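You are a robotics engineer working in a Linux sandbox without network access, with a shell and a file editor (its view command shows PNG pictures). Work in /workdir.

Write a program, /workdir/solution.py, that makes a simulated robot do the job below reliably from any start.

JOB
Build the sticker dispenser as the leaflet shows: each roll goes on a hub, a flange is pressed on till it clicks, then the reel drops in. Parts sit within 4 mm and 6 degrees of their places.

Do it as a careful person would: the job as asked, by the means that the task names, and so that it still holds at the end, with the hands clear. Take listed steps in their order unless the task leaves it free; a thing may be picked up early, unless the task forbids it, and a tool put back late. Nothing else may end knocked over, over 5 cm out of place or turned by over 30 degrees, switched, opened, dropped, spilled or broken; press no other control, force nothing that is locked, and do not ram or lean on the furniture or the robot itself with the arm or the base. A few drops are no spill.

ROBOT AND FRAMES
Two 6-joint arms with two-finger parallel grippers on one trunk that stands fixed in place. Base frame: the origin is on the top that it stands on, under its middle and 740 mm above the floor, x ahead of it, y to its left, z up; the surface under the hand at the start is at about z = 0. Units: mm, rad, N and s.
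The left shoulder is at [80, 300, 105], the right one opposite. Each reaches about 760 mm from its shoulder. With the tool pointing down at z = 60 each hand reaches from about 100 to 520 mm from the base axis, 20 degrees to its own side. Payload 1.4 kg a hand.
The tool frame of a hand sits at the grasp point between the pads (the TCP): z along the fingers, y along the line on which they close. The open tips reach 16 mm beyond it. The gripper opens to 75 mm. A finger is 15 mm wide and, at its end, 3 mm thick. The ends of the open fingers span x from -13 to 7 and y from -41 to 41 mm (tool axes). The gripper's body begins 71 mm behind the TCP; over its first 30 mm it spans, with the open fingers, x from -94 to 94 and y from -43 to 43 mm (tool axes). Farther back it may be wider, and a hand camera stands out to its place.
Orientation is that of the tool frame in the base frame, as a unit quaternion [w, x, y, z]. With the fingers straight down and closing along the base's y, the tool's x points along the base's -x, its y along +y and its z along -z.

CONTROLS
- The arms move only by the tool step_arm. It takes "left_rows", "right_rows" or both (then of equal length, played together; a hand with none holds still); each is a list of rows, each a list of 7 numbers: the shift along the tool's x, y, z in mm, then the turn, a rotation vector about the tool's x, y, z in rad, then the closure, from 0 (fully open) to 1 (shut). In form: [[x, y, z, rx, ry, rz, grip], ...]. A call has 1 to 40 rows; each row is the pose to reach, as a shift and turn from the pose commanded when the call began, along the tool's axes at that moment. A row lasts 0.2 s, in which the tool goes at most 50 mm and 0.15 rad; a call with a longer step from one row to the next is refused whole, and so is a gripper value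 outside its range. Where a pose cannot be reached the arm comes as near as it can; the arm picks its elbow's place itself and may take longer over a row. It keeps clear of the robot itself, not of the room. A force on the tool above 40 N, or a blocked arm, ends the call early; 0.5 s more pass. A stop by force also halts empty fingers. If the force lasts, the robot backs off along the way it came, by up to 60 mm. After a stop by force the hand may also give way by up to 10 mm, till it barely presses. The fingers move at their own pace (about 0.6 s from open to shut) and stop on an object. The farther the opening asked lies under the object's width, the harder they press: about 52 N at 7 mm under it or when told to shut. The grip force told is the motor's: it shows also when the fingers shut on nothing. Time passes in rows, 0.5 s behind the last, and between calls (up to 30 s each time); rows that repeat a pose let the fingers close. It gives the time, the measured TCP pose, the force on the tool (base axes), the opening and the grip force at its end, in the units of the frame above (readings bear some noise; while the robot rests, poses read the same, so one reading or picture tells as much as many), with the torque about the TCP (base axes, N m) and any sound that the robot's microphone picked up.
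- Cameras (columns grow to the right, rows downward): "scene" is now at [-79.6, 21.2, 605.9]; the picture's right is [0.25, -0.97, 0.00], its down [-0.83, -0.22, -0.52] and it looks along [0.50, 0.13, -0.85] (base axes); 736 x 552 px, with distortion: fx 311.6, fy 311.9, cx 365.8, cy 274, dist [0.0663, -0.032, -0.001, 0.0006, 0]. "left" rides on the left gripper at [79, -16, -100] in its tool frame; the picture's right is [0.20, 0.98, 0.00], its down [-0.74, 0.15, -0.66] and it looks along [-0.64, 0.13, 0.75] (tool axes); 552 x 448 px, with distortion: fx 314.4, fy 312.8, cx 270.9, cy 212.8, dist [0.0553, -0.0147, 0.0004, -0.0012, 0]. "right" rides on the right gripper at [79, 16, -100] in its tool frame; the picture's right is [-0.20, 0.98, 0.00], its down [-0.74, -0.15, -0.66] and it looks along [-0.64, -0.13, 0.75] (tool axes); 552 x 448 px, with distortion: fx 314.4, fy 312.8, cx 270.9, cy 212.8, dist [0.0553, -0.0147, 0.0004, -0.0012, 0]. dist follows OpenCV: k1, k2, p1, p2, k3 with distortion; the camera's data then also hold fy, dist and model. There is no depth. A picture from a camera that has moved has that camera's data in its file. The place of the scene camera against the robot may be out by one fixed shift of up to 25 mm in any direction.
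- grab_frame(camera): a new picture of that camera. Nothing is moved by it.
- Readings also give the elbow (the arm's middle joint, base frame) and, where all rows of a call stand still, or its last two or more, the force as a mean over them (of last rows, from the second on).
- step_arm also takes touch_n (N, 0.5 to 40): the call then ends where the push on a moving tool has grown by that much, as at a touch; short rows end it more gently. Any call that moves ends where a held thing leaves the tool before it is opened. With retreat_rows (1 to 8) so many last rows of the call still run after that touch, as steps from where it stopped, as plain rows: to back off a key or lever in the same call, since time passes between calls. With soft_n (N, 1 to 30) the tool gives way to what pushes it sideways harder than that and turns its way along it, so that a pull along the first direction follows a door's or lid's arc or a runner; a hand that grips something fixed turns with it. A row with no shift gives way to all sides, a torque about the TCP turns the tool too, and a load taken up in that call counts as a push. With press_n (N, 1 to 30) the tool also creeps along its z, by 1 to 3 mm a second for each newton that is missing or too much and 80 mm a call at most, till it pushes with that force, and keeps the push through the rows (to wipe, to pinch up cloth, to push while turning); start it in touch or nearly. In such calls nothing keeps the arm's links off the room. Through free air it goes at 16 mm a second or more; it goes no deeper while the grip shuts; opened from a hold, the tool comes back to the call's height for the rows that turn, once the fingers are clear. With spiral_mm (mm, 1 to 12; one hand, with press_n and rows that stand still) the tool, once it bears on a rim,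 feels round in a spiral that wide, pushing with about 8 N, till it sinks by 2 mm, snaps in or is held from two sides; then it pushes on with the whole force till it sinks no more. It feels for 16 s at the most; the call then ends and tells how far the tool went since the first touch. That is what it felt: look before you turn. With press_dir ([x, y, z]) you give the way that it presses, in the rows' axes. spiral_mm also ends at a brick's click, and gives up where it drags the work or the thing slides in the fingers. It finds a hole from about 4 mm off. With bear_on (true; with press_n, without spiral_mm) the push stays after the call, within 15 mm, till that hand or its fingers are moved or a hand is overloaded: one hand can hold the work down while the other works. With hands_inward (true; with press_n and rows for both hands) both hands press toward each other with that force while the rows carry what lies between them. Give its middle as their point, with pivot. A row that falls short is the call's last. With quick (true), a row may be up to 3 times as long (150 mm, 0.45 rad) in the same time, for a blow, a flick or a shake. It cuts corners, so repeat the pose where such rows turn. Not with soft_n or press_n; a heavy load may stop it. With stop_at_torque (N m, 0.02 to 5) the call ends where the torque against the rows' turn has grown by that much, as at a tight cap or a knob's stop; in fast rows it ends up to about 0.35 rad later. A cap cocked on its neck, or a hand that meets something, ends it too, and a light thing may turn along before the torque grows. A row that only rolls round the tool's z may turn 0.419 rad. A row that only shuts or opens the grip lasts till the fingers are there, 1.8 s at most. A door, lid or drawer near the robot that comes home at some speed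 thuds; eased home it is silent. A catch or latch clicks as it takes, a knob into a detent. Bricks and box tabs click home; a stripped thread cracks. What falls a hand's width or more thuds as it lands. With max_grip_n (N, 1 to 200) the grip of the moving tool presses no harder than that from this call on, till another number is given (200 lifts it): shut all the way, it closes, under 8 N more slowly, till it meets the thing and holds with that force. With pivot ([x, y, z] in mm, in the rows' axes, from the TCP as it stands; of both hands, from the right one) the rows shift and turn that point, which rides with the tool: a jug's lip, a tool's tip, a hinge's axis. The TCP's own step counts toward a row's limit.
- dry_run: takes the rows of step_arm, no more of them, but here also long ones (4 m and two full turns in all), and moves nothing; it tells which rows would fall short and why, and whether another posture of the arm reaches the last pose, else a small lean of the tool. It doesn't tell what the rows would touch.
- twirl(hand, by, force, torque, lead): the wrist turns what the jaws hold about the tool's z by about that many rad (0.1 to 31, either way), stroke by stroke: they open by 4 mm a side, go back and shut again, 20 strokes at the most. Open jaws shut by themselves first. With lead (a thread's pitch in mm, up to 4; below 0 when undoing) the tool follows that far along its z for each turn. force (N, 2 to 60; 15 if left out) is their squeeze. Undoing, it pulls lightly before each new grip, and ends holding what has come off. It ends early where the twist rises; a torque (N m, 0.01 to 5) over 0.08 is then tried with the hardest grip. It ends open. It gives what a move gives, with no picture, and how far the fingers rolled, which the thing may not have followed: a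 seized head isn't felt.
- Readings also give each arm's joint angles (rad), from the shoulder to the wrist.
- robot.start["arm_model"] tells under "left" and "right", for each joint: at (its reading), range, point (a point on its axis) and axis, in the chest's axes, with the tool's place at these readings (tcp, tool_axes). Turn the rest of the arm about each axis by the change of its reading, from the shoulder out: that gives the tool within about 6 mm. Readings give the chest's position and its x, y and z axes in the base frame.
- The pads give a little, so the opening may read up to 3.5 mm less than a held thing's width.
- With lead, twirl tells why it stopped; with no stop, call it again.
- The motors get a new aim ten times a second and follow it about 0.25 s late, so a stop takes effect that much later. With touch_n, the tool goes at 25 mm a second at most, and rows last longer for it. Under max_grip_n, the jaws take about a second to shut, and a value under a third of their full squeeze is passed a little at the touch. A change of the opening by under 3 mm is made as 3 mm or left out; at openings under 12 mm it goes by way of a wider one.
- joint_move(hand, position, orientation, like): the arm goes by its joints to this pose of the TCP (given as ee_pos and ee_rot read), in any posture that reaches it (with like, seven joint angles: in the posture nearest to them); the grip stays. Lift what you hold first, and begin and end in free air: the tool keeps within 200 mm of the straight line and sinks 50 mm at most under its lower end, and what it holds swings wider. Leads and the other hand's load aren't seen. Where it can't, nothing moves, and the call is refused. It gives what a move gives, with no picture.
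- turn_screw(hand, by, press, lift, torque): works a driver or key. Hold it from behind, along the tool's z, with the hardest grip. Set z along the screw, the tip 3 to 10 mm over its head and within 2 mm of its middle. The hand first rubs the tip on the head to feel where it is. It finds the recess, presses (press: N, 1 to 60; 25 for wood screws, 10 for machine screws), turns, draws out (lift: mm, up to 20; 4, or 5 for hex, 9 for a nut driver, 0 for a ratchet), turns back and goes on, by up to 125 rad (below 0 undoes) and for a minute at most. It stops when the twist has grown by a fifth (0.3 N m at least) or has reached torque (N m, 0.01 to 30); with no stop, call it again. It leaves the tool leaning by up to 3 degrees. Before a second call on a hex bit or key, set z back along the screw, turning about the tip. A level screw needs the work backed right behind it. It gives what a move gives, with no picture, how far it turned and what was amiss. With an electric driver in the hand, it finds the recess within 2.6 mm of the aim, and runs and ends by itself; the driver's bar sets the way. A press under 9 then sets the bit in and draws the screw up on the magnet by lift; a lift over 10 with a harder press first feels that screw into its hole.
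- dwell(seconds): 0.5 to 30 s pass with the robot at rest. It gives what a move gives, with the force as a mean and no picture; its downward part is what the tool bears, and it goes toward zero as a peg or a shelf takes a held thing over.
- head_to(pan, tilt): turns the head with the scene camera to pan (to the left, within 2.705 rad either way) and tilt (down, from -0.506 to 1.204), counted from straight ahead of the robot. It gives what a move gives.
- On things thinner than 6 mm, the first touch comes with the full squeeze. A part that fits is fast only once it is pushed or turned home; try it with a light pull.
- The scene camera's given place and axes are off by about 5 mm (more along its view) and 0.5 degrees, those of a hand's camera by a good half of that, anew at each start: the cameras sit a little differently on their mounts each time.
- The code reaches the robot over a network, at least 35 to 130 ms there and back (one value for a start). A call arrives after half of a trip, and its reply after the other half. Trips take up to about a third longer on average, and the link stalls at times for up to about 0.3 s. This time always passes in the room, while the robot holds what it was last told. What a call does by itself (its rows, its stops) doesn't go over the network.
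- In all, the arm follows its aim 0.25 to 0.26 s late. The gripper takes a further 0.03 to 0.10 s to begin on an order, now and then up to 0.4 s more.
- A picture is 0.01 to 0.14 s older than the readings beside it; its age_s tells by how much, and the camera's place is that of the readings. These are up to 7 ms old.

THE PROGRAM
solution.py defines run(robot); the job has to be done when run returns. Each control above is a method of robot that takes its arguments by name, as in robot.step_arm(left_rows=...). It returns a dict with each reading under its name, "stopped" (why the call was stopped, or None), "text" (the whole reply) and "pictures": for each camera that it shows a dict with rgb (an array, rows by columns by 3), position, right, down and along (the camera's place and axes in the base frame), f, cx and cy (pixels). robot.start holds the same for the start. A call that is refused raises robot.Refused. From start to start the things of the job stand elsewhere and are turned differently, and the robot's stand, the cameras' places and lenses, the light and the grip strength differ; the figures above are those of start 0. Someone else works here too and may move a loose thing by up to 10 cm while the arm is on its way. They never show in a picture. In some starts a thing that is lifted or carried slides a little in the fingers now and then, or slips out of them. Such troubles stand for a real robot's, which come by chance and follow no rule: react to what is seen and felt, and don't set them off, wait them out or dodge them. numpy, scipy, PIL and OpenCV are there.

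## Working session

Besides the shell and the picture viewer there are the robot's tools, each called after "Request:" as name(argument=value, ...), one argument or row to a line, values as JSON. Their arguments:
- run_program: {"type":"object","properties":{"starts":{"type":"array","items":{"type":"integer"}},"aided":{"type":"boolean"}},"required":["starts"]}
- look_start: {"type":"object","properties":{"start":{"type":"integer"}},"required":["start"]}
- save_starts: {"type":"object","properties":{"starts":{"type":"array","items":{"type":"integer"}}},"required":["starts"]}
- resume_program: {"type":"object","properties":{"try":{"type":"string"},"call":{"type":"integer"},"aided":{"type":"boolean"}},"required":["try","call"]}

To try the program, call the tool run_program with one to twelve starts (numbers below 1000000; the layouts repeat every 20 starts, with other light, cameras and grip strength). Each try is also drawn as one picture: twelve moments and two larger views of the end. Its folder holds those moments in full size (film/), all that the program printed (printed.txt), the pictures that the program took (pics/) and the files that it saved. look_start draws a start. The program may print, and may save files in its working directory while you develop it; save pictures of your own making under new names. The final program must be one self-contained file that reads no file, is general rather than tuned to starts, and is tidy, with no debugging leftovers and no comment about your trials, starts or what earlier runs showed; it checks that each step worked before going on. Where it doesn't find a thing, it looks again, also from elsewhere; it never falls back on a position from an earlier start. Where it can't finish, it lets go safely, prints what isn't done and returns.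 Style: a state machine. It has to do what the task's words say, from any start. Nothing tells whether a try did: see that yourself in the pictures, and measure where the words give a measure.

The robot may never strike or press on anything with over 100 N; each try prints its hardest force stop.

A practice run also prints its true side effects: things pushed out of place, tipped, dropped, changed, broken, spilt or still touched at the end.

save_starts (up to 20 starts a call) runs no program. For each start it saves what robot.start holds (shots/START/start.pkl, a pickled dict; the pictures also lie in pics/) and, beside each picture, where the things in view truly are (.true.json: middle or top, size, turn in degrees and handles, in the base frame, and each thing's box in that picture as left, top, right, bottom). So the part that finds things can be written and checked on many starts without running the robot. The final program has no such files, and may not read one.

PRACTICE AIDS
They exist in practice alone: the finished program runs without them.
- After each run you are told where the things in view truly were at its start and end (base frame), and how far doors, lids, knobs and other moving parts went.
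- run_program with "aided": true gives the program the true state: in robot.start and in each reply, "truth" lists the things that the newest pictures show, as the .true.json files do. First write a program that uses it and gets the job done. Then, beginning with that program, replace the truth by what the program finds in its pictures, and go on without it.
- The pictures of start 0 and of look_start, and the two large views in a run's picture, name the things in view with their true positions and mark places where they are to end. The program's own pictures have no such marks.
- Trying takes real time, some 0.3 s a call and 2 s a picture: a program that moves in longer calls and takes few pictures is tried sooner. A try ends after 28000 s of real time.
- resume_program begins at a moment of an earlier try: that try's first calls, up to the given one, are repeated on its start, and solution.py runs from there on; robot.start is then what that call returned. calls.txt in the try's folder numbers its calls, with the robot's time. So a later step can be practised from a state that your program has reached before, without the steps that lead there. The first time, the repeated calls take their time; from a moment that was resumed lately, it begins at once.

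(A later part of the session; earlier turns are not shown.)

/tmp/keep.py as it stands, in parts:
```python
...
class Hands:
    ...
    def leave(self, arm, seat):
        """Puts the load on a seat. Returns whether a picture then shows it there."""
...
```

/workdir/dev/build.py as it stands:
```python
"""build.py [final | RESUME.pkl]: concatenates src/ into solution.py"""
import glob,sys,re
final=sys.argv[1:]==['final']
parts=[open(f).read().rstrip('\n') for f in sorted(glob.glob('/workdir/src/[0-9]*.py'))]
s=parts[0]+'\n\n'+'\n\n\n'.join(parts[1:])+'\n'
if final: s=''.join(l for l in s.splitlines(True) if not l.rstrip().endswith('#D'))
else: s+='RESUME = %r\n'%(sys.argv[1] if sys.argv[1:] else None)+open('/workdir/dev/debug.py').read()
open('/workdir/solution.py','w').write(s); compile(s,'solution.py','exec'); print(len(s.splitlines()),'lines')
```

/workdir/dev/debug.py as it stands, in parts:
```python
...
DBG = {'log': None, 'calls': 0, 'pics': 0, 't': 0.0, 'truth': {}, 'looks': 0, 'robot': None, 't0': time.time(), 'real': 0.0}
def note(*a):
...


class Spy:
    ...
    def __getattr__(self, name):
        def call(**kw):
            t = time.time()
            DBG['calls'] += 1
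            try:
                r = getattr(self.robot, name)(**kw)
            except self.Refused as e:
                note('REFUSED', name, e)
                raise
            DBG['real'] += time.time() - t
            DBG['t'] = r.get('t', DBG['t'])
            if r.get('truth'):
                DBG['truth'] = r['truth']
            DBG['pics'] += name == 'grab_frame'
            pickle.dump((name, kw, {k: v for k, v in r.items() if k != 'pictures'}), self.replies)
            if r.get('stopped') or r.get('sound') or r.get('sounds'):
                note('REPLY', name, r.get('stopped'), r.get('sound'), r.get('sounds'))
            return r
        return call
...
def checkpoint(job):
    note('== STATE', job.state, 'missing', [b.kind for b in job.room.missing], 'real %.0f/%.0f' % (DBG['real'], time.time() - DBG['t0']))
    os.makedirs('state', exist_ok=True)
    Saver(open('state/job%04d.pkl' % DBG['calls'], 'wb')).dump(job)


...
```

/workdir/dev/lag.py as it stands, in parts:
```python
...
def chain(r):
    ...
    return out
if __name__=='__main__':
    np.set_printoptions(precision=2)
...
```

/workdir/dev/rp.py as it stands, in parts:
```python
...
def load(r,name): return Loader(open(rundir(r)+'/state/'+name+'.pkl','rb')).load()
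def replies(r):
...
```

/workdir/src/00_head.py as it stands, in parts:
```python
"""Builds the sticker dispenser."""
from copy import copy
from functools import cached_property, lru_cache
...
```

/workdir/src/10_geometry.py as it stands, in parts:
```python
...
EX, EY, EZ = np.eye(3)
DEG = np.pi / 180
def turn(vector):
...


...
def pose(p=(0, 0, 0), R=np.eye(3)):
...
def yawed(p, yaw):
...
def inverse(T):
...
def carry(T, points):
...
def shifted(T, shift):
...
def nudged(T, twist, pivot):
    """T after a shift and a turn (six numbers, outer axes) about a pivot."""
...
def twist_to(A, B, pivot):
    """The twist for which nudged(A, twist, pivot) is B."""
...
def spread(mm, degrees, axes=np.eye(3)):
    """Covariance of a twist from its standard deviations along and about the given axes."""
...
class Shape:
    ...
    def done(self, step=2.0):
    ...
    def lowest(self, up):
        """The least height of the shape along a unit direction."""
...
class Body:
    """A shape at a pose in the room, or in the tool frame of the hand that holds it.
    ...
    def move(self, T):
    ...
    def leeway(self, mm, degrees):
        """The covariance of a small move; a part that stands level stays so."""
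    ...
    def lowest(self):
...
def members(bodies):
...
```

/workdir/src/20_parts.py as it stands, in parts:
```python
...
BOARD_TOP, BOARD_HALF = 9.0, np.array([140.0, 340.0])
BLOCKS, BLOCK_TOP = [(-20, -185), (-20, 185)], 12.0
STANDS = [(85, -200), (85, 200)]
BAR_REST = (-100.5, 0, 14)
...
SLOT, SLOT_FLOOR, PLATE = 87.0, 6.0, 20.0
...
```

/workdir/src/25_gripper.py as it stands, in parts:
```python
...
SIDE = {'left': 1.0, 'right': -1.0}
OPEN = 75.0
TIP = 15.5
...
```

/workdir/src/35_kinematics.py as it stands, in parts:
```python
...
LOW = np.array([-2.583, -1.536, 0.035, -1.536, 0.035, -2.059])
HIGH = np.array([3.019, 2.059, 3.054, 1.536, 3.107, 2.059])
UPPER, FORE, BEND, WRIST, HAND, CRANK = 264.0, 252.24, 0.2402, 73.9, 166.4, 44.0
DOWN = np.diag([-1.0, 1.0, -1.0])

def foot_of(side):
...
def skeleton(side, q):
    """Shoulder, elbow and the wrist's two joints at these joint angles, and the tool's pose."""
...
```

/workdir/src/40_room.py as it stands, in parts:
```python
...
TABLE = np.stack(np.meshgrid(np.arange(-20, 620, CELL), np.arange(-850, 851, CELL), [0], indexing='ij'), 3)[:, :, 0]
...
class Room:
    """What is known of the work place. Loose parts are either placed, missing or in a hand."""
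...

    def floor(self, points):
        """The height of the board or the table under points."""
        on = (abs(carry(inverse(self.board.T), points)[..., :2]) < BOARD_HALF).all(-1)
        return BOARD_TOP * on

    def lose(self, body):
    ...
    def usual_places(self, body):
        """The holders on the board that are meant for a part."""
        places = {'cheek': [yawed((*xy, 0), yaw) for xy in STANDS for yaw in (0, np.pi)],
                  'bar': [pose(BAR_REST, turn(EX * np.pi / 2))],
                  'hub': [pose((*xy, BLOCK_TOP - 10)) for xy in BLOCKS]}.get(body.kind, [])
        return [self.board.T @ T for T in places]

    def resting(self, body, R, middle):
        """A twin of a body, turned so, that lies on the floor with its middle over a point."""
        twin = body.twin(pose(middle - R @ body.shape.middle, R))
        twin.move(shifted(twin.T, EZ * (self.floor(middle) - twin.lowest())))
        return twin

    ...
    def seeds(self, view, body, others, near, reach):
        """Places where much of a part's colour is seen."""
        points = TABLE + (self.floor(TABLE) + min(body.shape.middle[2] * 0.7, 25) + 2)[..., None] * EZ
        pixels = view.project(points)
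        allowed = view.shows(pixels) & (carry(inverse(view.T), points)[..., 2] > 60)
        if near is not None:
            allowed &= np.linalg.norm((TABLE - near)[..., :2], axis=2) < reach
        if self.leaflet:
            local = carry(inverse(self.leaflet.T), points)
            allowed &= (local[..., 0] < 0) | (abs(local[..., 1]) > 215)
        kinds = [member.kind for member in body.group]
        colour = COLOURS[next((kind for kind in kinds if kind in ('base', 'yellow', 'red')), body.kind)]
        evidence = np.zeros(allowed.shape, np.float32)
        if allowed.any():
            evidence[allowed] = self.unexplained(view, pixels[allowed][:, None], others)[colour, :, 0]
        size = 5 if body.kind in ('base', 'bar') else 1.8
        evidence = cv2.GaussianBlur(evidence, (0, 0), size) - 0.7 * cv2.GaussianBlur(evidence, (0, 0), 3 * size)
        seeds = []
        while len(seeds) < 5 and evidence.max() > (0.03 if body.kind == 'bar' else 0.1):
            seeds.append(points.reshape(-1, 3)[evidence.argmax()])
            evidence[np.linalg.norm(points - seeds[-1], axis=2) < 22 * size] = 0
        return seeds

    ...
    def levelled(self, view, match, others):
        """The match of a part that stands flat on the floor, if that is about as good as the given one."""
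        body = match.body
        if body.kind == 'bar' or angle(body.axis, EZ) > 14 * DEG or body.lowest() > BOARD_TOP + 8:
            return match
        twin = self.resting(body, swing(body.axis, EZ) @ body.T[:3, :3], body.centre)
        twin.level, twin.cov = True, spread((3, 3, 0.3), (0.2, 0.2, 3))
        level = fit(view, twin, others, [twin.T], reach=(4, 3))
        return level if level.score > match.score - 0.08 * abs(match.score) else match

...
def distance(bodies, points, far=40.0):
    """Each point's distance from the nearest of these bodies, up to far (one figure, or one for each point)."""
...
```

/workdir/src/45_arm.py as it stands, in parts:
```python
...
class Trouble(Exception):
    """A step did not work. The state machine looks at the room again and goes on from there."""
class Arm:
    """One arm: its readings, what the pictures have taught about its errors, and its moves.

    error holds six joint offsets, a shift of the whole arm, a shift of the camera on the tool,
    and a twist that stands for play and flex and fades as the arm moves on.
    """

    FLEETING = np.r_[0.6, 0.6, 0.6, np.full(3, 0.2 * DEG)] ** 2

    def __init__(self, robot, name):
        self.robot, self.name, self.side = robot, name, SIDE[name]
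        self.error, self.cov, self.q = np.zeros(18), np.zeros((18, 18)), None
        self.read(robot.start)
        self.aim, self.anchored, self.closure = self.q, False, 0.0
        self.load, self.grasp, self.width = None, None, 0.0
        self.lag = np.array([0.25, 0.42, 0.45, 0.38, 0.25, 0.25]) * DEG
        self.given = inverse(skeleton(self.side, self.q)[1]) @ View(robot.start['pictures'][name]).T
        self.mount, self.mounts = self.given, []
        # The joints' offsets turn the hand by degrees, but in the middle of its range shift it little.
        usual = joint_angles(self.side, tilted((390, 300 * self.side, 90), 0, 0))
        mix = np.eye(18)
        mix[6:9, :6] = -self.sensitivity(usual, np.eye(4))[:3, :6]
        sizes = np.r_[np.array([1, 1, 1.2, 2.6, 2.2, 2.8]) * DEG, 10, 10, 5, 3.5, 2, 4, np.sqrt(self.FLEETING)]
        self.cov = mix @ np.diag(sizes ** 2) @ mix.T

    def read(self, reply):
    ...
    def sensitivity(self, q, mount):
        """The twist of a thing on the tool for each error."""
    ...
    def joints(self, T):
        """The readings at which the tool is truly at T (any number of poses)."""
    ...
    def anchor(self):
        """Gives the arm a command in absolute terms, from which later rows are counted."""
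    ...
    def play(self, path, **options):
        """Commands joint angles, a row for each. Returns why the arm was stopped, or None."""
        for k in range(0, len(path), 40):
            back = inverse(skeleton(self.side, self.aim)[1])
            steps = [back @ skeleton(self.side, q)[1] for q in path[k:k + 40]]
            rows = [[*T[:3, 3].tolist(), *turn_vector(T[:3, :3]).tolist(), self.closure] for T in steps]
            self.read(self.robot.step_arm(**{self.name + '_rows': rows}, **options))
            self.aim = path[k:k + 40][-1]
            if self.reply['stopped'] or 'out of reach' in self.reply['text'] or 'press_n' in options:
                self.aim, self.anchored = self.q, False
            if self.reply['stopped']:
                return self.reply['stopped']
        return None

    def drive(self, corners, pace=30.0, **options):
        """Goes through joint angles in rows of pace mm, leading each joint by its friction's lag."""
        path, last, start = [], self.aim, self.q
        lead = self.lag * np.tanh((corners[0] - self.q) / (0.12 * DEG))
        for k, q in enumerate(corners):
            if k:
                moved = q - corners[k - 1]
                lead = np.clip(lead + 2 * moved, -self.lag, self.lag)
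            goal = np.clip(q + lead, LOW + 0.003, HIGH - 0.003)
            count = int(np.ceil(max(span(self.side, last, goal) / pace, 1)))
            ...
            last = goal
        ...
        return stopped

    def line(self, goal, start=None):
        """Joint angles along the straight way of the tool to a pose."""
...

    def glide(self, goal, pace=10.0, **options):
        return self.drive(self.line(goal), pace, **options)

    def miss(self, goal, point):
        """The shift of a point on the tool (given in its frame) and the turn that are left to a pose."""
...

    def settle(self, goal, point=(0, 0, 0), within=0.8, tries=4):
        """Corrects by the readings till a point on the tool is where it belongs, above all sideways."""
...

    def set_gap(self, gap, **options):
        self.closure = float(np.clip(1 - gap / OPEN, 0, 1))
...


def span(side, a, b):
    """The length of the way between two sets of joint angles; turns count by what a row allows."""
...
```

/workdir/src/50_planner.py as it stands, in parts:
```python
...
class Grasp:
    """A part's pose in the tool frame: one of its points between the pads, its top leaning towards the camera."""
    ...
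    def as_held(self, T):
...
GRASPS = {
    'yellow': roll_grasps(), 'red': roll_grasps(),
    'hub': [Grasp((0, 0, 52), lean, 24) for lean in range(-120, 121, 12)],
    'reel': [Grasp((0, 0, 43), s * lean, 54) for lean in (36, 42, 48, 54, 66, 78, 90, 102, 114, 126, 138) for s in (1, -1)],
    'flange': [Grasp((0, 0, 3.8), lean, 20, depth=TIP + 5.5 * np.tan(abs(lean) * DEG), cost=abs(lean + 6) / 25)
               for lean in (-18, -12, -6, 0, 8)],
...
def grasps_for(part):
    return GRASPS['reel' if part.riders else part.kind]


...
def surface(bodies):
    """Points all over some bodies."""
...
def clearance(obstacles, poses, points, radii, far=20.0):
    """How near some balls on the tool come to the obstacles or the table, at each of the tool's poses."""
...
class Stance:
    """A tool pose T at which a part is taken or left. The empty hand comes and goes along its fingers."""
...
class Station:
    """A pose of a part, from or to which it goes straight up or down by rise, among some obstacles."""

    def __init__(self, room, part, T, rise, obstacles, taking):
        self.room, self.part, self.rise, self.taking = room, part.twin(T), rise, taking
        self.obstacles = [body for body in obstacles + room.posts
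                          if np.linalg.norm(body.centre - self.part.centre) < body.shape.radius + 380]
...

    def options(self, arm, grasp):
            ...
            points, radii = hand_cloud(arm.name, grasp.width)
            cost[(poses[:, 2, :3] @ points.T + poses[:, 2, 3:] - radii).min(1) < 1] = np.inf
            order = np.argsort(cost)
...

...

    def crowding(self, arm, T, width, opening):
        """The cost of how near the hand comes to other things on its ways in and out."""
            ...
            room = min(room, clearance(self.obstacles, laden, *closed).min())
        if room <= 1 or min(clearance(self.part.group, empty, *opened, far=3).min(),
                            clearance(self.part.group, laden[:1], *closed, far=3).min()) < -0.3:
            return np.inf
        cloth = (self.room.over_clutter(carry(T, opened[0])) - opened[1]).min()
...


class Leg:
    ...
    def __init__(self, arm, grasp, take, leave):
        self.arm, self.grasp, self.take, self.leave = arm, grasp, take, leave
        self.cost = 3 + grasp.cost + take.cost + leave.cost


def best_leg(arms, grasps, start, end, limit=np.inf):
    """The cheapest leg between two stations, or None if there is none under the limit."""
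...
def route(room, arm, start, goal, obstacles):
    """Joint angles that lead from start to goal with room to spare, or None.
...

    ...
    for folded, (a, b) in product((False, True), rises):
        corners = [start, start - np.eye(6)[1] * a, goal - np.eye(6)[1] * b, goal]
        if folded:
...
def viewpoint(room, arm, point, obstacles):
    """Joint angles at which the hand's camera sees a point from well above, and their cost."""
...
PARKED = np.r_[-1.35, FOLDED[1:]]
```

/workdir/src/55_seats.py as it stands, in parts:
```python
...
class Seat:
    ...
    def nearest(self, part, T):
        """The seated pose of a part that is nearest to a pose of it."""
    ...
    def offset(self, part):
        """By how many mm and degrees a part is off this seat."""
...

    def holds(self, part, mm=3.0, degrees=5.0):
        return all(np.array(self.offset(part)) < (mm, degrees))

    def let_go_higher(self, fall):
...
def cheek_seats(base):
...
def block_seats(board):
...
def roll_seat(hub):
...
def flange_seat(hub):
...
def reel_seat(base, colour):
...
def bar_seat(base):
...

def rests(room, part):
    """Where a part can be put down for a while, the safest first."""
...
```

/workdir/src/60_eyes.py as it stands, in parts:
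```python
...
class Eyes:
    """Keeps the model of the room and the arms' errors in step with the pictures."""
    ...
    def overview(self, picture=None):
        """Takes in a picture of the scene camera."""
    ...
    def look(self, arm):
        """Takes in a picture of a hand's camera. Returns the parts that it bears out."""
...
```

View /workdir/pics/a.png

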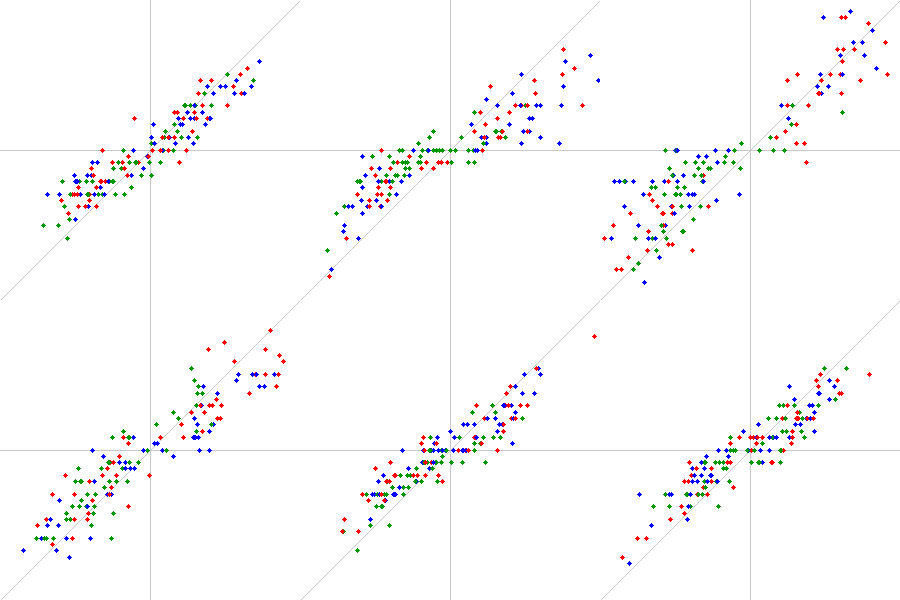

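```bash
cd /workdir && cat > dev/x.py <<'E'
src=open('/workdir/dev/lag.py').read(); exec(src[:src.index('if __name__')])
np.set_printoptions(precision=2)
R=replies('009'); X=[];Y=[]
def jac(s,q):
    T=skeleton(s,q)[1]; return np.array([twist_to(T,skeleton(s,q+1e-5*e)[1],T[:3,3]) for e in np.eye(6)]).T*1e5
for n,h,a,q,l,F,rows in chain('009'):
    W=np.r_[F,np.array(R[n-1][2][h+'_wrist_torque'])*1000]; tau=-jac(SIDE[h],q).T@W/1000
    X.append(a-q);Y.append(tau)
    if 146<=n<=154: print(n,(a-q)/DEG,tau,F,R[n-1][2][h+'_ee_pos'],(q/DEG).round(1))
X=np.array(X);Y=np.array(Y)
for j in range(6): print(j,np.polyfit(X[:,j],Y[:,j],1),np.corrcoef(X[:,j],Y[:,j])[0,1])
E
python3 dev/x.py
```

```text
146 [ 0.05  0.33  0.57 -0.69 -0.26  0.11] [ 0.05  0.52  0.68  0.18  0.03 -0.04] [0.8 0.4 1.9] [335.6, 414.7, 98.5] [-24.1   8.9 100.3  63.7  88.3   3.6]
148 [ 0.02  0.28  1.17 -1.15 -0.1   0.08] [ 0.01  1.41  1.68  0.3  -0.    0.  ] [1.7 0.8 5.3] [335.2, 415.1, 97.9] [-24.2   8.9 100.3  63.6  88.3   3.5]
149 [ 0.09  0.41  1.7  -1.7  -0.19  0.11] [ 0.08  1.97  2.46  0.56  0.02 -0.02] [2.7 1.4 7.3] [335.2, 415.4, 97.5] [-24.2   8.9 100.4  63.5  88.3   3.5]
150 [ 0.06  1.19  1.56 -1.78 -0.25  0.08] [-0.03  2.46  3.17  0.71  0.02 -0.05] [3.8 1.4 9.4] [334.4, 415.1, 97.3] [-24.2   8.2 101.3  62.7  88.3   3.5]
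151 [-0.05  1.42  2.1  -2.38 -0.34  0.05] [-0.03  3.39  3.78  0.51  0.03  0.01] [ 3.   1.3 12.7] [334.6, 414.6, 96.8] [-24.1   8.1 101.5  62.4  88.3   3.5]
152 [-0.12  1.95  2.39 -2.76 -0.41 -0.13] [ 0.24  3.86  3.97  0.3  -0.05 -0.02] [ 1.9  1.6 14.4] [334.9, 415.1, 96.6] [-24.2   7.7 102.   61.9  88.3   3.5]
153 [ 0.31  0.69 -0.3   0.1  -0.21  0.19] [ 0.05 -0.21 -1.1  -0.82 -0.11  0.01] [-3.3 -1.3 -0.8] [334.7, 416.5, 99.9] [-24.5   8.5 100.4  63.5  88.1   3.3]
154 [ 0.08  0.28 -0.25  0.1  -0.26  0.13] [-0.14  0.16 -0.25 -0.34  0.06 -0.01] [-1.2 -1.   0.5] [335.7, 416.0, 98.2] [-24.3   8.9 100.3  63.5  88.2   3.4]
0 [2.44 0.03] 0.03231822898281054
1 [56.91  0.09] 0.4992941776955734
2 [86.84 -0.  ] 0.5917216092095895
3 [-13.02  -0.02] -0.12413633127432877
4 [ 4.35 -0.01] 0.17399330248128125
5 [2.45 0.01] 0.09606815981410102
```

```bash
cd /workdir && python3 - <<'E'
s=open('src/45_arm.py').read()
s=s.replace('''    FLEETING = np.r_[0.6, 0.6, 0.6, np.full(3, 0.2 * DEG)] ** 2
''','''    FLEETING = np.r_[0.6, 0.6, 0.6, np.full(3, 0.2 * DEG)] ** 2
    LAG = np.array([0.25, 0.42, 0.45, 0.38, 0.25, 0.25]) * DEG
    STIFFNESS = np.array([80, 90, 90, 15, 12, 12]) * 1e3
''')
s=s.replace("        self.lag = np.array([0.25, 0.42, 0.45, 0.38, 0.25, 0.25]) * DEG\n","")
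s=s.replace("self.aim, self.anchored, self.closure = self.q, False, 0.0","self.aim, self.anchored, self.sag, self.closure = self.q, False, np.zeros(6), 0.0")
a=s.index("    def drive(self"); b=s.index("    def line(self")
s=s[:a]+'''    def drive(self, corners, pace=30.0):
        """Goes through joint angles in rows of pace mm, leading each joint by its friction's lag."""
        path, last, moved = [], self.aim, corners[0] - self.q
        lead = self.LAG * (np.tanh(moved / (0.12 * DEG)) + np.tanh(moved / (1.5 * DEG))) / 2
        self.sag = self.sag * np.exp(-abs(corners[-1] - self.q).max() / 0.5)
        for before, q in zip(corners[:1] + corners, corners):
            lead = np.clip(lead + 0.6 * (q - before), -self.LAG, self.LAG)
            goal = np.clip(q + lead + self.sag, LOW + 0.003, HIGH - 0.003)
            path += self.rows(last, goal, pace)
            last = goal
        return self.play(path)

    def rows(self, start, end, pace):
        return list(np.linspace(start, end, 2 + int(span(self.side, start, end) / pace))[1:])

'''+s[b:]
a=s.index("    def glide(self"); b=s.index("    def miss(self")
s=s[:a]+'''    def glide(self, goal, pace=10.0):
        return self.drive(self.line(goal), pace)

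    def push(self, goal, point, force):
        """Aims so far beyond a pose that a point on the tool pushes there with a force."""
        q = self.joints(goal)
        give = self.sensitivity(q, pose(point))[:3, :6].T @ force / self.STIFFNESS
        return self.play(self.rows(self.aim, np.clip(q + give + self.sag, LOW, HIGH), 4))

    def lean_against(self, goal, gain):
        """Learns from what is left of the way to a pose how far the joints sag."""
        self.sag = np.clip(self.sag + gain * np.nan_to_num(self.joints(goal) - self.q), -1.5 * DEG, 1.5 * DEG)

'''+s[b:]
a=s.index("    def settle(self"); b=s.index("    def set_gap")
s=s[:a]+'''    def settle(self, goal, point, within=1.0, tries=4):
        """Corrects by the readings till a point on the tool is where it belongs."""
        for _ in range(tries):
            if np.linalg.norm(self.miss(goal, point) * [1, 1, 0.8, 30, 30, 30]) < within or self.glide(goal):
                return
            self.lean_against(goal, 0.3)

'''+s[b:]
s=s.replace(" or 'press_n' in options:",":")
s=s.replace("self.aim, self.anchored = self.q, False\n            if self.reply['stopped']:","self.aim, self.anchored, self.sag = self.q, False, np.zeros(6)\n            if self.reply['stopped']:")
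open('src/45_arm.py','w').write(s)

s=open('src/50_planner.py').read()
s=s.replace('''    'reel': [Grasp((0, 0, 43), s * lean, 54) for lean in (36, 42, 48, 54, 66, 78, 90, 102, 114, 126, 138) for s in (1, -1)],
''','''    'spool': [Grasp((0, 0, 78), lean, 10, depth=9) for lean in range(-48, 49, 12)],
    'reel': [Grasp((0, 0, 43), lean, 54) for lean in (-110, -90, -70, 36, 42, 48, 54, 66, 78, 90, 102, 114, 126, 138)],
''')
s=s.replace("return GRASPS['reel' if part.riders else part.kind]","return GRASPS[(part.kind, 'spool', 'reel')[len(part.riders)]]")
s=s.replace("Grasp((0, 0, 3.8), lean, 20,","Grasp((0, 0, 3.2), lean, 20,")
s=s.replace('''        if room <= 1 or min(clearance(self.part.group, empty, *opened, far=3).min(),
                            clearance(self.part.group, laden[:1], *closed, far=3).min()) < -0.3:
''','''        if room <= 1 or clearance(self.part.group, empty, *opened, far=3).min() < -0.5:
''')
s=s.replace('''    def __init__(self, room, part, T, rise, obstacles, taking):
        self.room, self.part, self.rise, self.taking = room, part.twin(T), rise, taking
''','''    def __init__(self, room, part, T, rise, obstacles, taking, blocked=False):
        self.room, self.part, self.rise, self.taking, self.blocked = room, part.twin(T), rise, taking, blocked
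''')
s=s.replace("            cost[(poses[:, 2, :3] @ points.T + poses[:, 2, 3:] - radii).min(1) < 1] = np.inf","            cost[((poses[:, 2, :3] @ points.T + poses[:, 2, 3:] - radii).min(1) < 1) | self.blocked] = np.inf")
s=s.replace('''    def crowding(self''','''    def is_open(self, arms):
        """Whether any hand can work here at all."""
        return any(self.stance(*pair).cost < np.inf for pair in product(arms, grasps_for(self.part)))

    def crowding(self''')
s=s.replace('''        self.arm, self.grasp, self.take, self.leave = arm, grasp, take, leave
        self.cost = 3 + grasp.cost + take.cost + leave.cost
''','''        self.arm, self.grasp, self.take = arm, grasp, take
        self.cost = 3 + grasp.cost + arm.mishaps[grasp] + take.cost + leave.cost
''')
open('src/50_planner.py','w').write(s)
s=open('src/45_arm.py').read()
s=s.replace("self.load, self.grasp, self.width = None, None, 0.0","self.load, self.grasp, self.width, self.mishaps = None, None, 0.0, Counter()")
open('src/45_arm.py','w').write(s)
s=open('src/00_head.py').read()
s=s.replace("from copy","from collections import Counter\nfrom copy")
open('src/00_head.py','w').write(s)

s=open('src/40_room.py').read()
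s=s.replace('''    def floor(self, points):
        """The height of the board or the table under points."""
        on = (abs(carry(inverse(self.board.T), points)[..., :2]) < BOARD_HALF).all(-1)
        return BOARD_TOP * on
''','''    def parts(self, kind):
        return [body for body in self.placed if body.kind == kind]

    def floor(self, points, part=None):
        """The height of the table, the board or the base's plate under points, for a part to lie on."""
        def over(body, half):
            return (abs(carry(inverse(body.T), points)[..., :2]) < half).all(-1)
        plates = [] if part is None or part.kind == 'base' else self.parts('base')
        return BOARD_TOP * over(self.board, BOARD_HALF) + sum(PLATE * over(base, (110, 60)) for base in plates)
''')
s=s.replace('''        """The holders on the board that are meant for a part."""
        places = {'cheek': [yawed((*xy, 0), yaw) for xy in STANDS for yaw in (0, np.pi)],
                  'bar': [pose(BAR_REST, turn(EX * np.pi / 2))],
                  'hub': [pose((*xy, BLOCK_TOP - 10)) for xy in BLOCKS]}.get(body.kind, [])
        return [self.board.T @ T for T in places]
''','''        """The holders on the board that are meant for a part, and its seats on other parts."""
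        places = {'cheek': [yawed((*xy, 0), yaw) for xy in STANDS for yaw in (0, np.pi)],
                  'bar': [pose(BAR_REST, turn(EX * np.pi / 2))],
                  'hub': [seat.relative for seat in block_seats(self.board)]}.get(body.kind, [])
        return [self.board.T @ T for T in places] + [seat.T for seat in seats_for(self, body)]
''')
s=s.replace("self.floor(middle) - twin.lowest()","self.floor(middle, body) - twin.lowest()")
s=s.replace("points = TABLE + (self.floor(TABLE) + min","points = TABLE + (self.floor(TABLE, body) + min")
s=s.replace("body.lowest() > BOARD_TOP + 8:","body.lowest() > self.floor(body.centre, body) + 8:")
open('src/40_room.py','w').write(s)

s=open('src/55_seats.py').read()
s=s.replace('''def rests(room''','''def seats_for(room, part):
    """The seats on other parts that are ready for a part."""
    bases, hubs = room.parts('base'), room.parts('hub')
    if part.kind in ('yellow', 'red'):
        return [roll_seat(hub) for hub in hubs if not hub.riders]
    if part.kind == 'flange':
        return [flange_seat(hub) for hub in hubs if len(hub.riders) == 1]
    if part.kind == 'hub':
        return [reel_seat(base, part.riders[0].kind) for base in bases if len(part.riders) == 2]
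    if part.kind == 'bar':
        return [bar_seat(base) for base in bases if len(base.riders) >= 2]
    return [seat for base in bases for seat in cheek_seats(base) if part.kind == 'cheek']


def rests(room''')
open('src/55_seats.py','w').write(s)
E
cat > src/70_hands.py <<'E'
# ---------------------------------------------------------------- taking and leaving parts

GENTLE, FIRM = 25, 200
PADS = 7 * EZ


class Hands:
    """The moves by which an arm takes a part and leaves it elsewhere."""

    def __init__(self, room, eyes, arms):
        self.room, self.eyes, self.arms = room, eyes, arms

    def obstacles(self, *without):
        return [body for body in members(self.room.bodies) if body not in members(without)]

    def source(self, part, T=None):
        """The station at which a part is taken; it is lifted till it is free of what is around it."""
        twin, others = part.twin(T), self.obstacles(part)
        points = surface([twin])
        free = (rise for rise in (24, 32, 44, 60, 76) if distance(others, points + EZ * rise, 10).min() > 7)
        return Station(self.room, part, twin.T, next(free, 32), others, taking=True)

    def target(self, part, seat):
        """The station at which a part is left on a seat."""
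        T, rise = shifted(seat.T, EZ * seat.fall), seat.depth + 12 - seat.fall
        way = np.vstack([surface([part.twin(T)]) + EZ * up for up in np.linspace(0, rise, 4)])
        blocked = distance(self.obstacles(part, seat.holder, self.room.board), way, 3).min() < 1
        return Station(self.room, part, T, rise, self.obstacles(part), taking=False, blocked=blocked)

    def moved(self, arm, stopped):
        """Raises Trouble if the last move lost the load or was stopped."""
        if arm.load and arm.gap < arm.width - 4:
            raise Trouble('the %s has slipped out of the fingers' % arm.load.kind)
        if stopped:
            raise Trouble('the %s arm was stopped: %s' % (arm.name, stopped))

    def travel(self, arm, q):
        """Moves an arm through free air, with the other one out of the way."""
        for other in self.arms:
            if other is not arm and q is not PARKED:
                self.park(other)
        corners = route(self.room, arm, arm.q, q, self.obstacles() + self.room.posts)
        if corners is None:
            raise Trouble('there is no free way for the %s arm' % arm.name)
        note('travel', arm.name, len(corners))  #D
        self.moved(arm, corners and arm.drive(corners, 28 if arm.load else 40))
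        if not arm.anchored:
            arm.anchor()

    def park(self, arm):
        if abs(arm.q - PARKED).max() > 0.1:
            self.travel(arm, PARKED)

    def inspect(self, point, arms):
        """Looks at a point from above with the hand that sees it best. Returns the parts seen."""
        obstacles = self.obstacles() + self.room.posts
        views = [(*viewpoint(self.room, arm, point, obstacles), arm) for arm in arms]
        q, _, arm = min(views, key=lambda entry: entry[1])
        if q is None:
            return []
        arm.closure = arm.closure if arm.load else 0.0
        self.travel(arm, q)
        return self.eyes.look(arm)

    # -------- taking

    def approach(self, leg, part):
        """Brings the open fingers round a part. Returns False if it is not as the leg was planned for."""
        arm, planned = leg.arm, part.T
        relative = inverse(planned) @ leg.take.T
        arm.closure = 1 - leg.take.opening / OPEN
        self.travel(arm, arm.joints(leg.take.hover))
        for back in (Stance.BACK, 22, 22):
            seen = part in self.eyes.look(arm)
            change = twist_to(planned, part.T, part.centre)
            if not seen or np.linalg.norm(change[:3]) > 5 or np.linalg.norm(change[3:]) > 8 * DEG:
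                part.inspected = seen
                return False
            goal = part.T @ relative
            miss = arm.miss(goal @ pose((0, 0, -back)), EZ * TIP)
            note('take miss', back, miss[:3], miss[3:] / DEG)  #D
            if np.linalg.norm(miss[:3] @ goal[:3, :2]) < 2.5:
                break
            self.moved(arm, arm.glide(goal @ pose((0, 0, -22))))
        self.moved(arm, arm.glide(goal, 7))
        arm.settle(goal, PADS, within=1.3, tries=3)
        note('at grasp', arm.miss(goal, PADS)[:3])  #D
        arm.grasp = leg.grasp.as_held(inverse(relative))
        return True

    def grip(self, arm, part):
        """Shuts the fingers and hands the part over from the room's model to the arm."""
        arm.set_gap(0, max_grip_n=GENTLE if arm.grasp.width == 54 else FIRM)
        note('gap', arm.gap, arm.grasp.width, arm.reply[arm.name + '_grip_force'])  #D
        if not -5 < arm.gap - arm.grasp.width < 3:
            part.inspected = False
            raise Trouble('the %s was not gripped' % part.kind)
        slide = twist_to(arm.grasp.T, inverse(arm.T) @ part.T, PADS) * [1, 0, 1, 0, 1, 0]
        part.move(nudged(arm.grasp.T, slide, PADS))
        for body in part.group:
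            body.held, body.level, body.cov = True, False, spread(0.6, 0.7)
        part.cov = spread((1.2, 0.4, 1.2), (0.8, 3, 0.8))
        self.room.placed.remove(part)
        arm.load, arm.width = part, arm.gap

    def lift(self, arm, rise):
        self.moved(arm, arm.glide(shifted(arm.T, EZ * rise), 6))
        return self.eyes.look(arm)

    # -------- leaving

    def goal(self, arm, seat, up):
        """The tool's pose at which the load is so far above its seat."""
        T = seat.nearest(arm.load, arm.T @ arm.load.T)
        return shifted(T, seat.holder.axis * up) @ inverse(arm.load.T)

    def height(self, arm, seat):
        """How far the load's tip is above its seat."""
        return -arm.miss(self.goal(arm, seat, 0), carry(arm.load.T, seat.tip))[:3] @ seat.holder.axis

    def stance(self, arm, seat):
        """The stance in which the load, as it is held now, is left on a seat."""
        return self.target(arm.load, seat).stance(arm, arm.grasp.as_held(arm.load.T))

    def bring(self, arm, seat, stance):
        """Carries the load to above its seat. Returns False if things there are not as planned for."""
        over = arm.joints(shifted(stance.T, EZ * (seat.depth + 12 - seat.fall)))
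        higher = over - SHOULDER * 0.08
        self.travel(arm, higher if abs(arm.q - over).max() > 0.15 else over)
        seen = self.eyes.look(arm)
        if seat.holder is not self.room.board and seat.holder not in seen:
            seat.holder.inspected = False
            return False
        T = seat.nearest(arm.load, stance.T @ arm.load.T)
        change = twist_to(stance.T, shifted(T, EZ * seat.fall) @ inverse(arm.load.T), stance.T[:3, 3])
        note('bring', change[:3], change[3:] / DEG)  #D
        if np.linalg.norm(change[:3]) > 6 or np.linalg.norm(change[3:]) > 8 * DEG:
            return False
        self.moved(arm, arm.glide(shifted(T, EZ * (seat.depth + 7)) @ inverse(arm.load.T), 10))
        self.eyes.look(arm)
        return True

    def align(self, arm, seat):
        """Holds the load just above the mouth of its seat, correcting by pictures till it is in line."""
        for _ in range(4):
            tip, goal = carry(arm.load.T, seat.tip), self.goal(arm, seat, seat.depth + 3)
            arm.settle(goal, tip, within=seat.play + 0.6, tries=3)
            before = arm.miss(goal, tip)  #D
            self.moved(arm, None)
            self.eyes.look(arm)
            miss = arm.miss(self.goal(arm, seat, seat.depth + 3), tip)
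            note('align', before[:3], '->', miss[:3], miss[3:] / DEG)  #D
            if np.linalg.norm(miss * [1, 1, 0.3, 20, 20, 20]) < seat.play + 0.8:
                break

    def insert(self, arm, seat):
        """Lowers the load into its seat; where it catches on the mouth, lifts it and tries again."""
        for attempt in range(6):
            self.align(arm, seat)
            inside = max(seat.depth - 6, seat.fall)
            self.moved(arm, arm.glide(self.goal(arm, seat, inside), 1.5))
            self.eyes.look(arm)
            note('entered', attempt, self.height(arm, seat), 'of', seat.depth, arm.force)  #D
            if self.height(arm, seat) < inside + 3:
                break
            self.moved(arm, arm.glide(self.goal(arm, seat, seat.depth + 4), 5))
        else:
            raise Trouble('the %s does not go in' % arm.load.kind)
        if inside > seat.fall:
            self.moved(arm, arm.glide(self.goal(arm, seat, seat.fall - 0.5), 4))
            note('seated', self.height(arm, seat), arm.force)  #D

    def press(self, arm, seat):
        """Pushes the load home, harder and harder. Returns whether it clicked."""
        point, clicked = carry(arm.load.T, seat.tip), False
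        for force in (8, 14, 19, 24, 29, 34, 38):
            goal = self.goal(arm, seat, self.height(arm, seat))
            arm.lean_against(goal, 0.5)
            stopped = arm.push(goal, point, -force * seat.holder.axis)
            miss = arm.miss(goal, point)  #D
            note('press', force, stopped, self.height(arm, seat), arm.force, miss[:3], miss[3:] / DEG)  #D
            clicked = 'click' in arm.reply['text']
            if clicked or stopped:
                break
        arm.sag = np.zeros(6)
        arm.glide(self.goal(arm, seat, 0), 5)
        return clicked

    def let_go(self, arm):
        """Opens the fingers and draws them back. The load goes back into the room's model."""
        part, arm.load = arm.load, None
        part.move(arm.T @ part.T)
        for body in part.group:
            body.held = False
        part.cov = spread(1.5, 2)
        self.room.placed.append(part)
        arm.set_gap(min(arm.grasp.width + 9, OPEN), max_grip_n=FIRM)
        self.moved(arm, arm.glide(arm.T @ pose((0, 0, -Stance.BACK)), 7))
E
cat > src/75_plans.py <<'E'
# ---------------------------------------------------------------- choosing what to do

class Plan:
    """A leg that takes a part to a seat."""

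    def __init__(self, leg, part, seat):
        self.leg, self.arm, self.part, self.seat, self.cost = leg, leg.arm, part, seat, leg.cost + seat.cost


class Planner:
    """Finds the next leg on the way of some part to some seat."""

    DETOUR = 20.0

    def __init__(self, room, hands, arms):
        self.room, self.hands, self.arms = room, hands, arms

    def next_leg(self, parts, seats):
        return self.direct(parts, seats) or self.relayed(parts, seats) or self.clearing(parts, seats)

    def direct(self, parts, seats, enough=np.inf):
        """The cheapest plan that brings one of the parts to one of the seats, or None."""
        best = None
        for part in parts:
            source = self.hands.source(part)
            for seat in seats[:None if enough == np.inf else 99]:
                limit = best.cost - seat.cost if best else np.inf
                leg = best_leg(self.arms, grasps_for(part), source, self.hands.target(part, seat), limit)
                best = Plan(leg, part, seat) if leg else best
        return best

    def relayed(self, parts, seats):
        """The first of two legs that lead to one of the seats by way of a rest, or None."""
        best, limit = None, np.inf
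        for part in parts:
            source, targets = self.hands.source(part), [self.hands.target(part, seat) for seat in seats]
            targets = [target for target in targets if target.is_open(self.arms)]
            stops = rests(self.room, part) if targets and source.is_open(self.arms) else []
            middle = (part.centre + seats[0].T[:3, 3]) / 2
            for k, stop in enumerate(sorted(stops, key=lambda stop: np.linalg.norm(stop.T[:3, 3] - middle))):
                if best and k >= 16:
                    break
                first = best_leg(self.arms, grasps_for(part), source, self.hands.target(part, stop), limit - 4)
                onward = first and self.hands.source(part, stop.T)
                for target in targets if first else ():
                    second = best_leg(self.arms, grasps_for(part), onward, target, limit - first.cost - stop.cost)
                    if second:
                        best, limit = Plan(first, part, stop), first.cost + stop.cost + second.cost
        return best

    def clearing(self, parts, seats):
        """A plan that takes a loose part out of the way, or None."""
        spots = np.array([part.centre for part in parts] + [seat.T[:3, 3] for seat in seats])

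        def away(point):
            return np.linalg.norm((spots - point)[:, :2], axis=1).min()

        holders = [seat.holder for seat in seats]
        loose = [body for body in self.room.placed if body.kind != 'base' and body not in holders and away(body.centre) < 190]
        for body in sorted(loose, key=lambda body: away(body.centre)):
            self.room.placed.remove(body)
            others = [part for part in parts if part is not body]
            helps = self.direct(others, seats) or self.relayed(others, seats)
            self.room.placed.append(body)
            stops = [stop for stop in rests(self.room, body) if away(stop.T[:3, 3]) > 130] if helps else []
            plan = self.direct([body], stops[:24])
            if plan:
                return plan
        return None

    def workplace(self, base, colour):
        """The bare hub and the block with which a reel is made most easily."""
        def cost(parts, seat):
            plan = self.direct(parts, [seat])
            return plan.cost if plan else self.DETOUR

        options, hubs = [], self.room.parts('hub')
        for block in block_seats(self.room.board):
            there = [hub for hub in hubs if block.holds(hub)]
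            for hub in [hub for hub in there or hubs if not hub.riders]:
                total, T = 0 if there else cost([hub], block), hub.T
                hub.move(block.T)
                total += cost(self.room.parts(colour), roll_seat(hub)) + cost(self.room.parts('flange'), flange_seat(hub))
                hub.riders = [Body(colour, roll_seat(hub).T), Body('flange', flange_seat(hub).T)]
                total += cost([hub], reel_seat(base, colour))
                hub.riders = []
                hub.move(T)
                options.append((total, hub, block))
        note('workplaces', np.array([o[0] for o in options]))  #D
        return min(options, key=lambda option: option[0], default=(0, None, None))[1:]
E
cat > src/80_job.py <<'E'
# ---------------------------------------------------------------- the job

class Job:
    """The state machine. Each state does one thing and returns the name of the next.

    survey -> decide -> plan -> take -> bring -> insert (-> press) -> release -> decide ... -> check -> finish.
    decide picks the leaflet's first step that is not done. Trouble in any state leads to recover.
    """

    def __init__(self, robot):
        self.robot, self.room = robot, Room()
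        self.arms = [Arm(robot, name) for name in SIDE]
        self.eyes = Eyes(robot, self.room, self.arms)
        self.hands = Hands(self.room, self.eyes, self.arms)
        self.planner = Planner(self.room, self.hands, self.arms)
        self.state, self.step, self.effort = 'survey', 'the base', Counter()
        self.parts, self.seats, self.current, self.workplace, self.clicked = [], [], None, (None, None), []

    def run(self):
        while self.state != 'done':
            checkpoint(self)  #D
            self.effort[self.step] += 1
            if self.effort[self.step] > 70 and self.state != 'finish':
                self.state = 'finish'
            try:
                self.state = getattr(self, self.state)()
            except (Trouble, self.robot.Refused) as trouble:
                print('Trouble with %s: %s' % (self.step, trouble))
                note('TROUBLE', trouble)  #D
                self.effort[self.step] += 3
                self.state = 'done' if self.state == 'finish' else 'recover'

    @property
    def base(self):
        return next(iter(self.room.parts('base')), None)

    def fitted(self, kind):
        return [body for body in members(self.room.parts('base')) if body.kind == kind]

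    # -------- looking

    def survey(self):
        """Raises and parks the arms, finds the parts and lets each hand learn its errors."""
        self.eyes.overview(self.robot.start['pictures']['scene'])
        for arm in self.arms:
            arm.drive([arm.q - SHOULDER * 0.33], 20)
        for arm in self.arms:
            self.hands.park(arm)
        self.eyes.overview()
        for arm, block in zip(self.arms, block_seats(self.room.board)[::-1]):
            for point in (block.T[:3, 3], self.base.T[:3, 3] if self.base else self.room.board.centre):
                self.hands.inspect(point, [arm])
        return 'search' if self.room.missing else 'decide'

    def search(self):
        """Looks for missing parts: with the head turned both ways, then with the hands all round."""
        pan, tilt = self.robot.start['head pan, tilt']
        for arm in self.arms:
            self.hands.park(arm)
        for aside in (0.55, -0.55, 0):
            if self.room.missing or not aside:
                self.robot.head_to(pan=pan + aside, tilt=tilt)
                self.eyes.overview()
        spots = [(body.centre, self.arms) for body in self.room.missing if body.cov is not None]
        spots += [(foot_of(arm.side) * [1, 1, 0] + turn(EZ * arm.side * heading * DEG) @ (reach, 0, 20), [arm])
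                  for reach, headings in ((210, (80, 35)), (380, (60, 25, -10, -45)), (210, (-15, -70)))
                  for arm in self.arms for heading in headings]
        for point, arms in spots:
            if self.room.missing:
                self.hands.inspect(point, arms)
        return 'decide'

    # -------- deciding

    def adopt(self):
        """Counts the parts that a hand's camera has seen on their seats as fitted."""
        for part in list(self.room.placed):
            for seat in seats_for(self.room, part):
                if part.inspected and seat.holds(part) and (part.kind != 'flange' or part in self.clicked):
                    self.room.placed.remove(part)
                    seat.holder.riders.append(part)
                    break

    def decide(self):
        """Sets the parts and the seats of the first step that is not done."""
        self.adopt()
        self.eyes.overview()
        base, room = self.base, self.room
        if not base:
            return self.aim_at('the base', [], [])
        if len(self.fitted('cheek')) < 2:
            free = [seat for seat in cheek_seats(base) if not any(seat.holds(cheek, 15, 30) for cheek in base.riders)]
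            return self.aim_at('cheek %d' % (3 - len(free)), room.parts('cheek'), free)
        for colour in ('yellow', 'red'):
            if not self.fitted(colour):
                return self.decide_reel(colour)
        if not self.fitted('bar'):
            return self.aim_at('the bar', room.parts('bar'), [bar_seat(base), bar_seat(base).let_go_higher(8)])
        self.step = 'the last check'
        return 'check'

    def decide_reel(self, colour):
        room, blocks = self.room, block_seats(self.room.board)
        hub = next((hub for hub in room.parts('hub') if hub.riders and hub.riders[0].kind == colour), None)
        if hub and len(hub.riders) == 2:
            return self.aim_at('the %s reel' % colour, [hub], [reel_seat(self.base, colour)])
        if not hub:
            if self.workplace[0] not in room.placed or self.workplace[0].riders:
                self.workplace = self.planner.workplace(self.base, colour)
            hub, blocks = self.workplace[0], [self.workplace[1]]
        if not hub or not any(block.holds(hub) for block in blocks):
            return self.aim_at('the hub for the %s roll' % colour, [hub] * bool(hub), blocks)
        if not hub.riders:
            return self.aim_at('the %s roll' % colour, room.parts(colour), [roll_seat(hub)])
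        return self.aim_at('the flange on the %s roll' % colour, room.parts('flange'), [flange_seat(hub)])

    def aim_at(self, step, parts, seats):
        self.step, self.parts, self.seats = step, parts, seats
        if not parts:
            self.effort[step] += 30
        return 'plan' if parts else 'search'

    def plan(self):
        """Finds the next leg. Its part and its seat are looked at closely before it is begun."""
        self.current = self.planner.next_leg(self.parts, self.seats)
        involved = [self.current.part] if self.current else self.parts
        involved += [seat.holder for seat in self.seats if seat.holder is not self.room.board]
        unsure = [body for body in involved if not body.inspected]
        if unsure:
            self.hands.inspect(unsure[0].centre, self.arms if not self.current or unsure[0] is not self.current.part
                               else [self.current.arm])
            return 'decide'
        if not self.current:
            self.workplace = (None, None)
            for body in self.room.placed:
                body.inspected = False
            self.effort[self.step] += 10
            raise Trouble('no way is found')
        p = self.current  #D
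        note('PLAN', self.step, '|', p.part.kind, p.part.centre, p.arm.name, 'lean', p.leg.grasp.lean, 'cost', p.cost, 'to', p.seat.T[:3, 3], p.seat.holder.kind)  #D
        return 'take'

    # -------- doing

    def take(self):
        plan = self.current
        rise = self.hands.source(plan.part).rise
        if not self.hands.approach(plan.leg, plan.part):
            return 'decide'
        self.hands.grip(plan.arm, plan.part)
        self.hands.lift(plan.arm, rise)
        return 'bring'

    def bring(self):
        """Carries the load to its seat or, if that cannot be done as things are now, to a rest."""
        plan, holder = self.current, self.current.seat.holder
        if holder is not self.room.board and not holder.inspected:
            self.eyes.overview()
            if holder in self.room.placed:
                self.hands.inspect(holder.centre, [plan.arm])
        ready = holder is self.room.board or holder.inspected and holder in self.room.placed
        stance = self.hands.stance(plan.arm, plan.seat)
        if not ready or stance.T is None:
            return 'set_aside'
        return 'insert' if self.hands.bring(plan.arm, plan.seat, stance) else 'bring'

    def set_aside(self):
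        plan = self.current
        stances = [(self.hands.stance(plan.arm, rest).cost, rest) for rest in rests(self.room, plan.part)]
        cost, rest = min(stances, key=lambda entry: entry[0], default=(np.inf, None))
        if cost == np.inf:
            self.effort[self.step] += 20
            raise Trouble('there is no place to put the %s down' % plan.part.kind)
        plan.seat = rest
        return 'bring'

    def insert(self):
        plan = self.current
        self.hands.insert(plan.arm, plan.seat)
        return 'press' if plan.part.kind == 'flange' and plan.seat.holder.kind == 'hub' else 'release'

    def press(self):
        if self.hands.press(self.current.arm, self.current.seat):
            self.clicked.append(self.current.part)
        return 'release'

    def release(self):
        """Lets go and looks whether the part is on its seat."""
        plan, holder = self.current, self.current.seat.holder
        self.hands.let_go(plan.arm)
        plan.part.move(plan.seat.nearest(plan.part, plan.part.T))
        if holder is not self.room.board:
            holder.cov = holder.cov + holder.leeway(0.7, 0.4)
        plan.part.inspected = plan.part in self.eyes.look(plan.arm)
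        note('left', plan.part.kind, plan.part.inspected, plan.seat.offset(plan.part))  #D
        return 'decide'

    def recover(self):
        """Gets the hand clear after trouble, forgets a load that has gone, and looks afresh."""
        for arm in self.arms:
            arm.read(self.robot.dwell(seconds=0.5))
            if arm.load and arm.gap < arm.width - 4:
                self.room.missing.append(arm.forget_load())
            if arm.load:
                arm.glide(shifted(arm.T, EZ * 20), 5)
                return 'set_aside'
        if self.current:
            self.current.arm.mishaps[self.current.leg.grasp] += 1
        for arm in self.arms:
            self.hands.get_clear(arm)
            self.hands.park(arm)
        self.eyes.overview()
        return 'search' if self.room.missing else 'decide'

    def check(self):
        return 'finish'

    def finish(self):
        for arm in self.arms:
            self.hands.park(arm)
        return 'done'


def run(robot):
    Job(robot).run()
E
python3 - <<'E'
s=open('/workdir/src/45_arm.py').read()
s=s.replace('''    def set_gap(self''','''    def forget_load(self):
        """Returns the load, with its pose given in the room again."""
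        part, self.load = self.load, None
        part.move(self.T @ part.T)
        for body in part.group:
            body.held = False
        part.cov = spread(1.5, 2)
        return part

    def set_gap(self''')
open('/workdir/src/45_arm.py','w').write(s)
s=open('/workdir/src/70_hands.py').read()
s=s.replace('''        part, arm.load = arm.load, None
        part.move(arm.T @ part.T)
        for body in part.group:
            body.held = False
        part.cov = spread(1.5, 2)
        self.room.placed.append(part)
''','''        self.room.placed.append(arm.forget_load())
''')
s=s.replace('''    def inspect(self''','''    def get_clear(self, arm):
        """Opens an empty hand that is among the parts and draws it back."""
        if arm.T[2, 3] < 130:
            arm.set_gap(min(max(arm.gap + 9, (1 - arm.closure) * OPEN), OPEN), max_grip_n=FIRM)
            arm.glide(arm.T @ pose((0, 0, -25)), 6)

    def inspect(self''')
open('/workdir/src/70_hands.py','w').write(s)
s=open('/workdir/src/50_planner.py').read()
s=s.replace("np.eye(6)[1]","SHOULDER")
open('/workdir/src/50_planner.py','w').write(s)
s=open('/workdir/src/35_kinematics.py').read()
s=s.replace("DOWN = np.diag([-1.0, 1.0, -1.0])","DOWN, SHOULDER = np.diag([-1.0, 1.0, -1.0]), np.eye(6)[1]")
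open('/workdir/src/35_kinematics.py','w').write(s)
s=open('/workdir/src/75_plans.py').read()
s=s.replace(", enough=np.inf","").replace("seats[:None if enough == np.inf else 99]","seats")
open('/workdir/src/75_plans.py','w').write(s)
s=open('/workdir/src/55_seats.py').read()
s=s.replace("def holds(self, part, mm=3.0, degrees=5.0):","def holds(self, part, mm=3.5, degrees=5.5):")
open('/workdir/src/55_seats.py','w').write(s)
s=open('/workdir/dev/debug.py').read()
s=s.replace('''            if r.get('stopped') or r.get('sound') or r.get('sounds'):
                note('REPLY', name, r.get('stopped'), r.get('sound'), r.get('sounds'))
''','''            odd = [l for l in r.get('text', '').splitlines() if not l.startswith(('t:', 'left_', 'right_', 'chest', 'head pan', 'left joints', 'right joints'))]
            if name != 'grab_frame' and (r.get('stopped') or odd):
                note('REPLY', name, r.get('stopped'), ' / '.join(odd)[:200])
''')
s=s.replace("note('== STATE', job.state, 'missing', [b.kind for b in job.room.missing], 'real %.0f/%.0f' % (DBG['real'], time.time() - DBG['t0']))","note('==', job.state, *[b.kind + '?' for b in job.room.missing], '(%.0f/%.0f)' % (DBG['real'], time.time() - DBG['t0']))")
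s=s.replace("open('state/job%04d.pkl' % DBG['calls'], 'wb')","open('state/job_%s%04d.pkl' % (job.state, DBG['calls']), 'wb')")
open('/workdir/dev/debug.py','w').write(s)
E
python3 dev/build.py
```

```text
2298 lines
```

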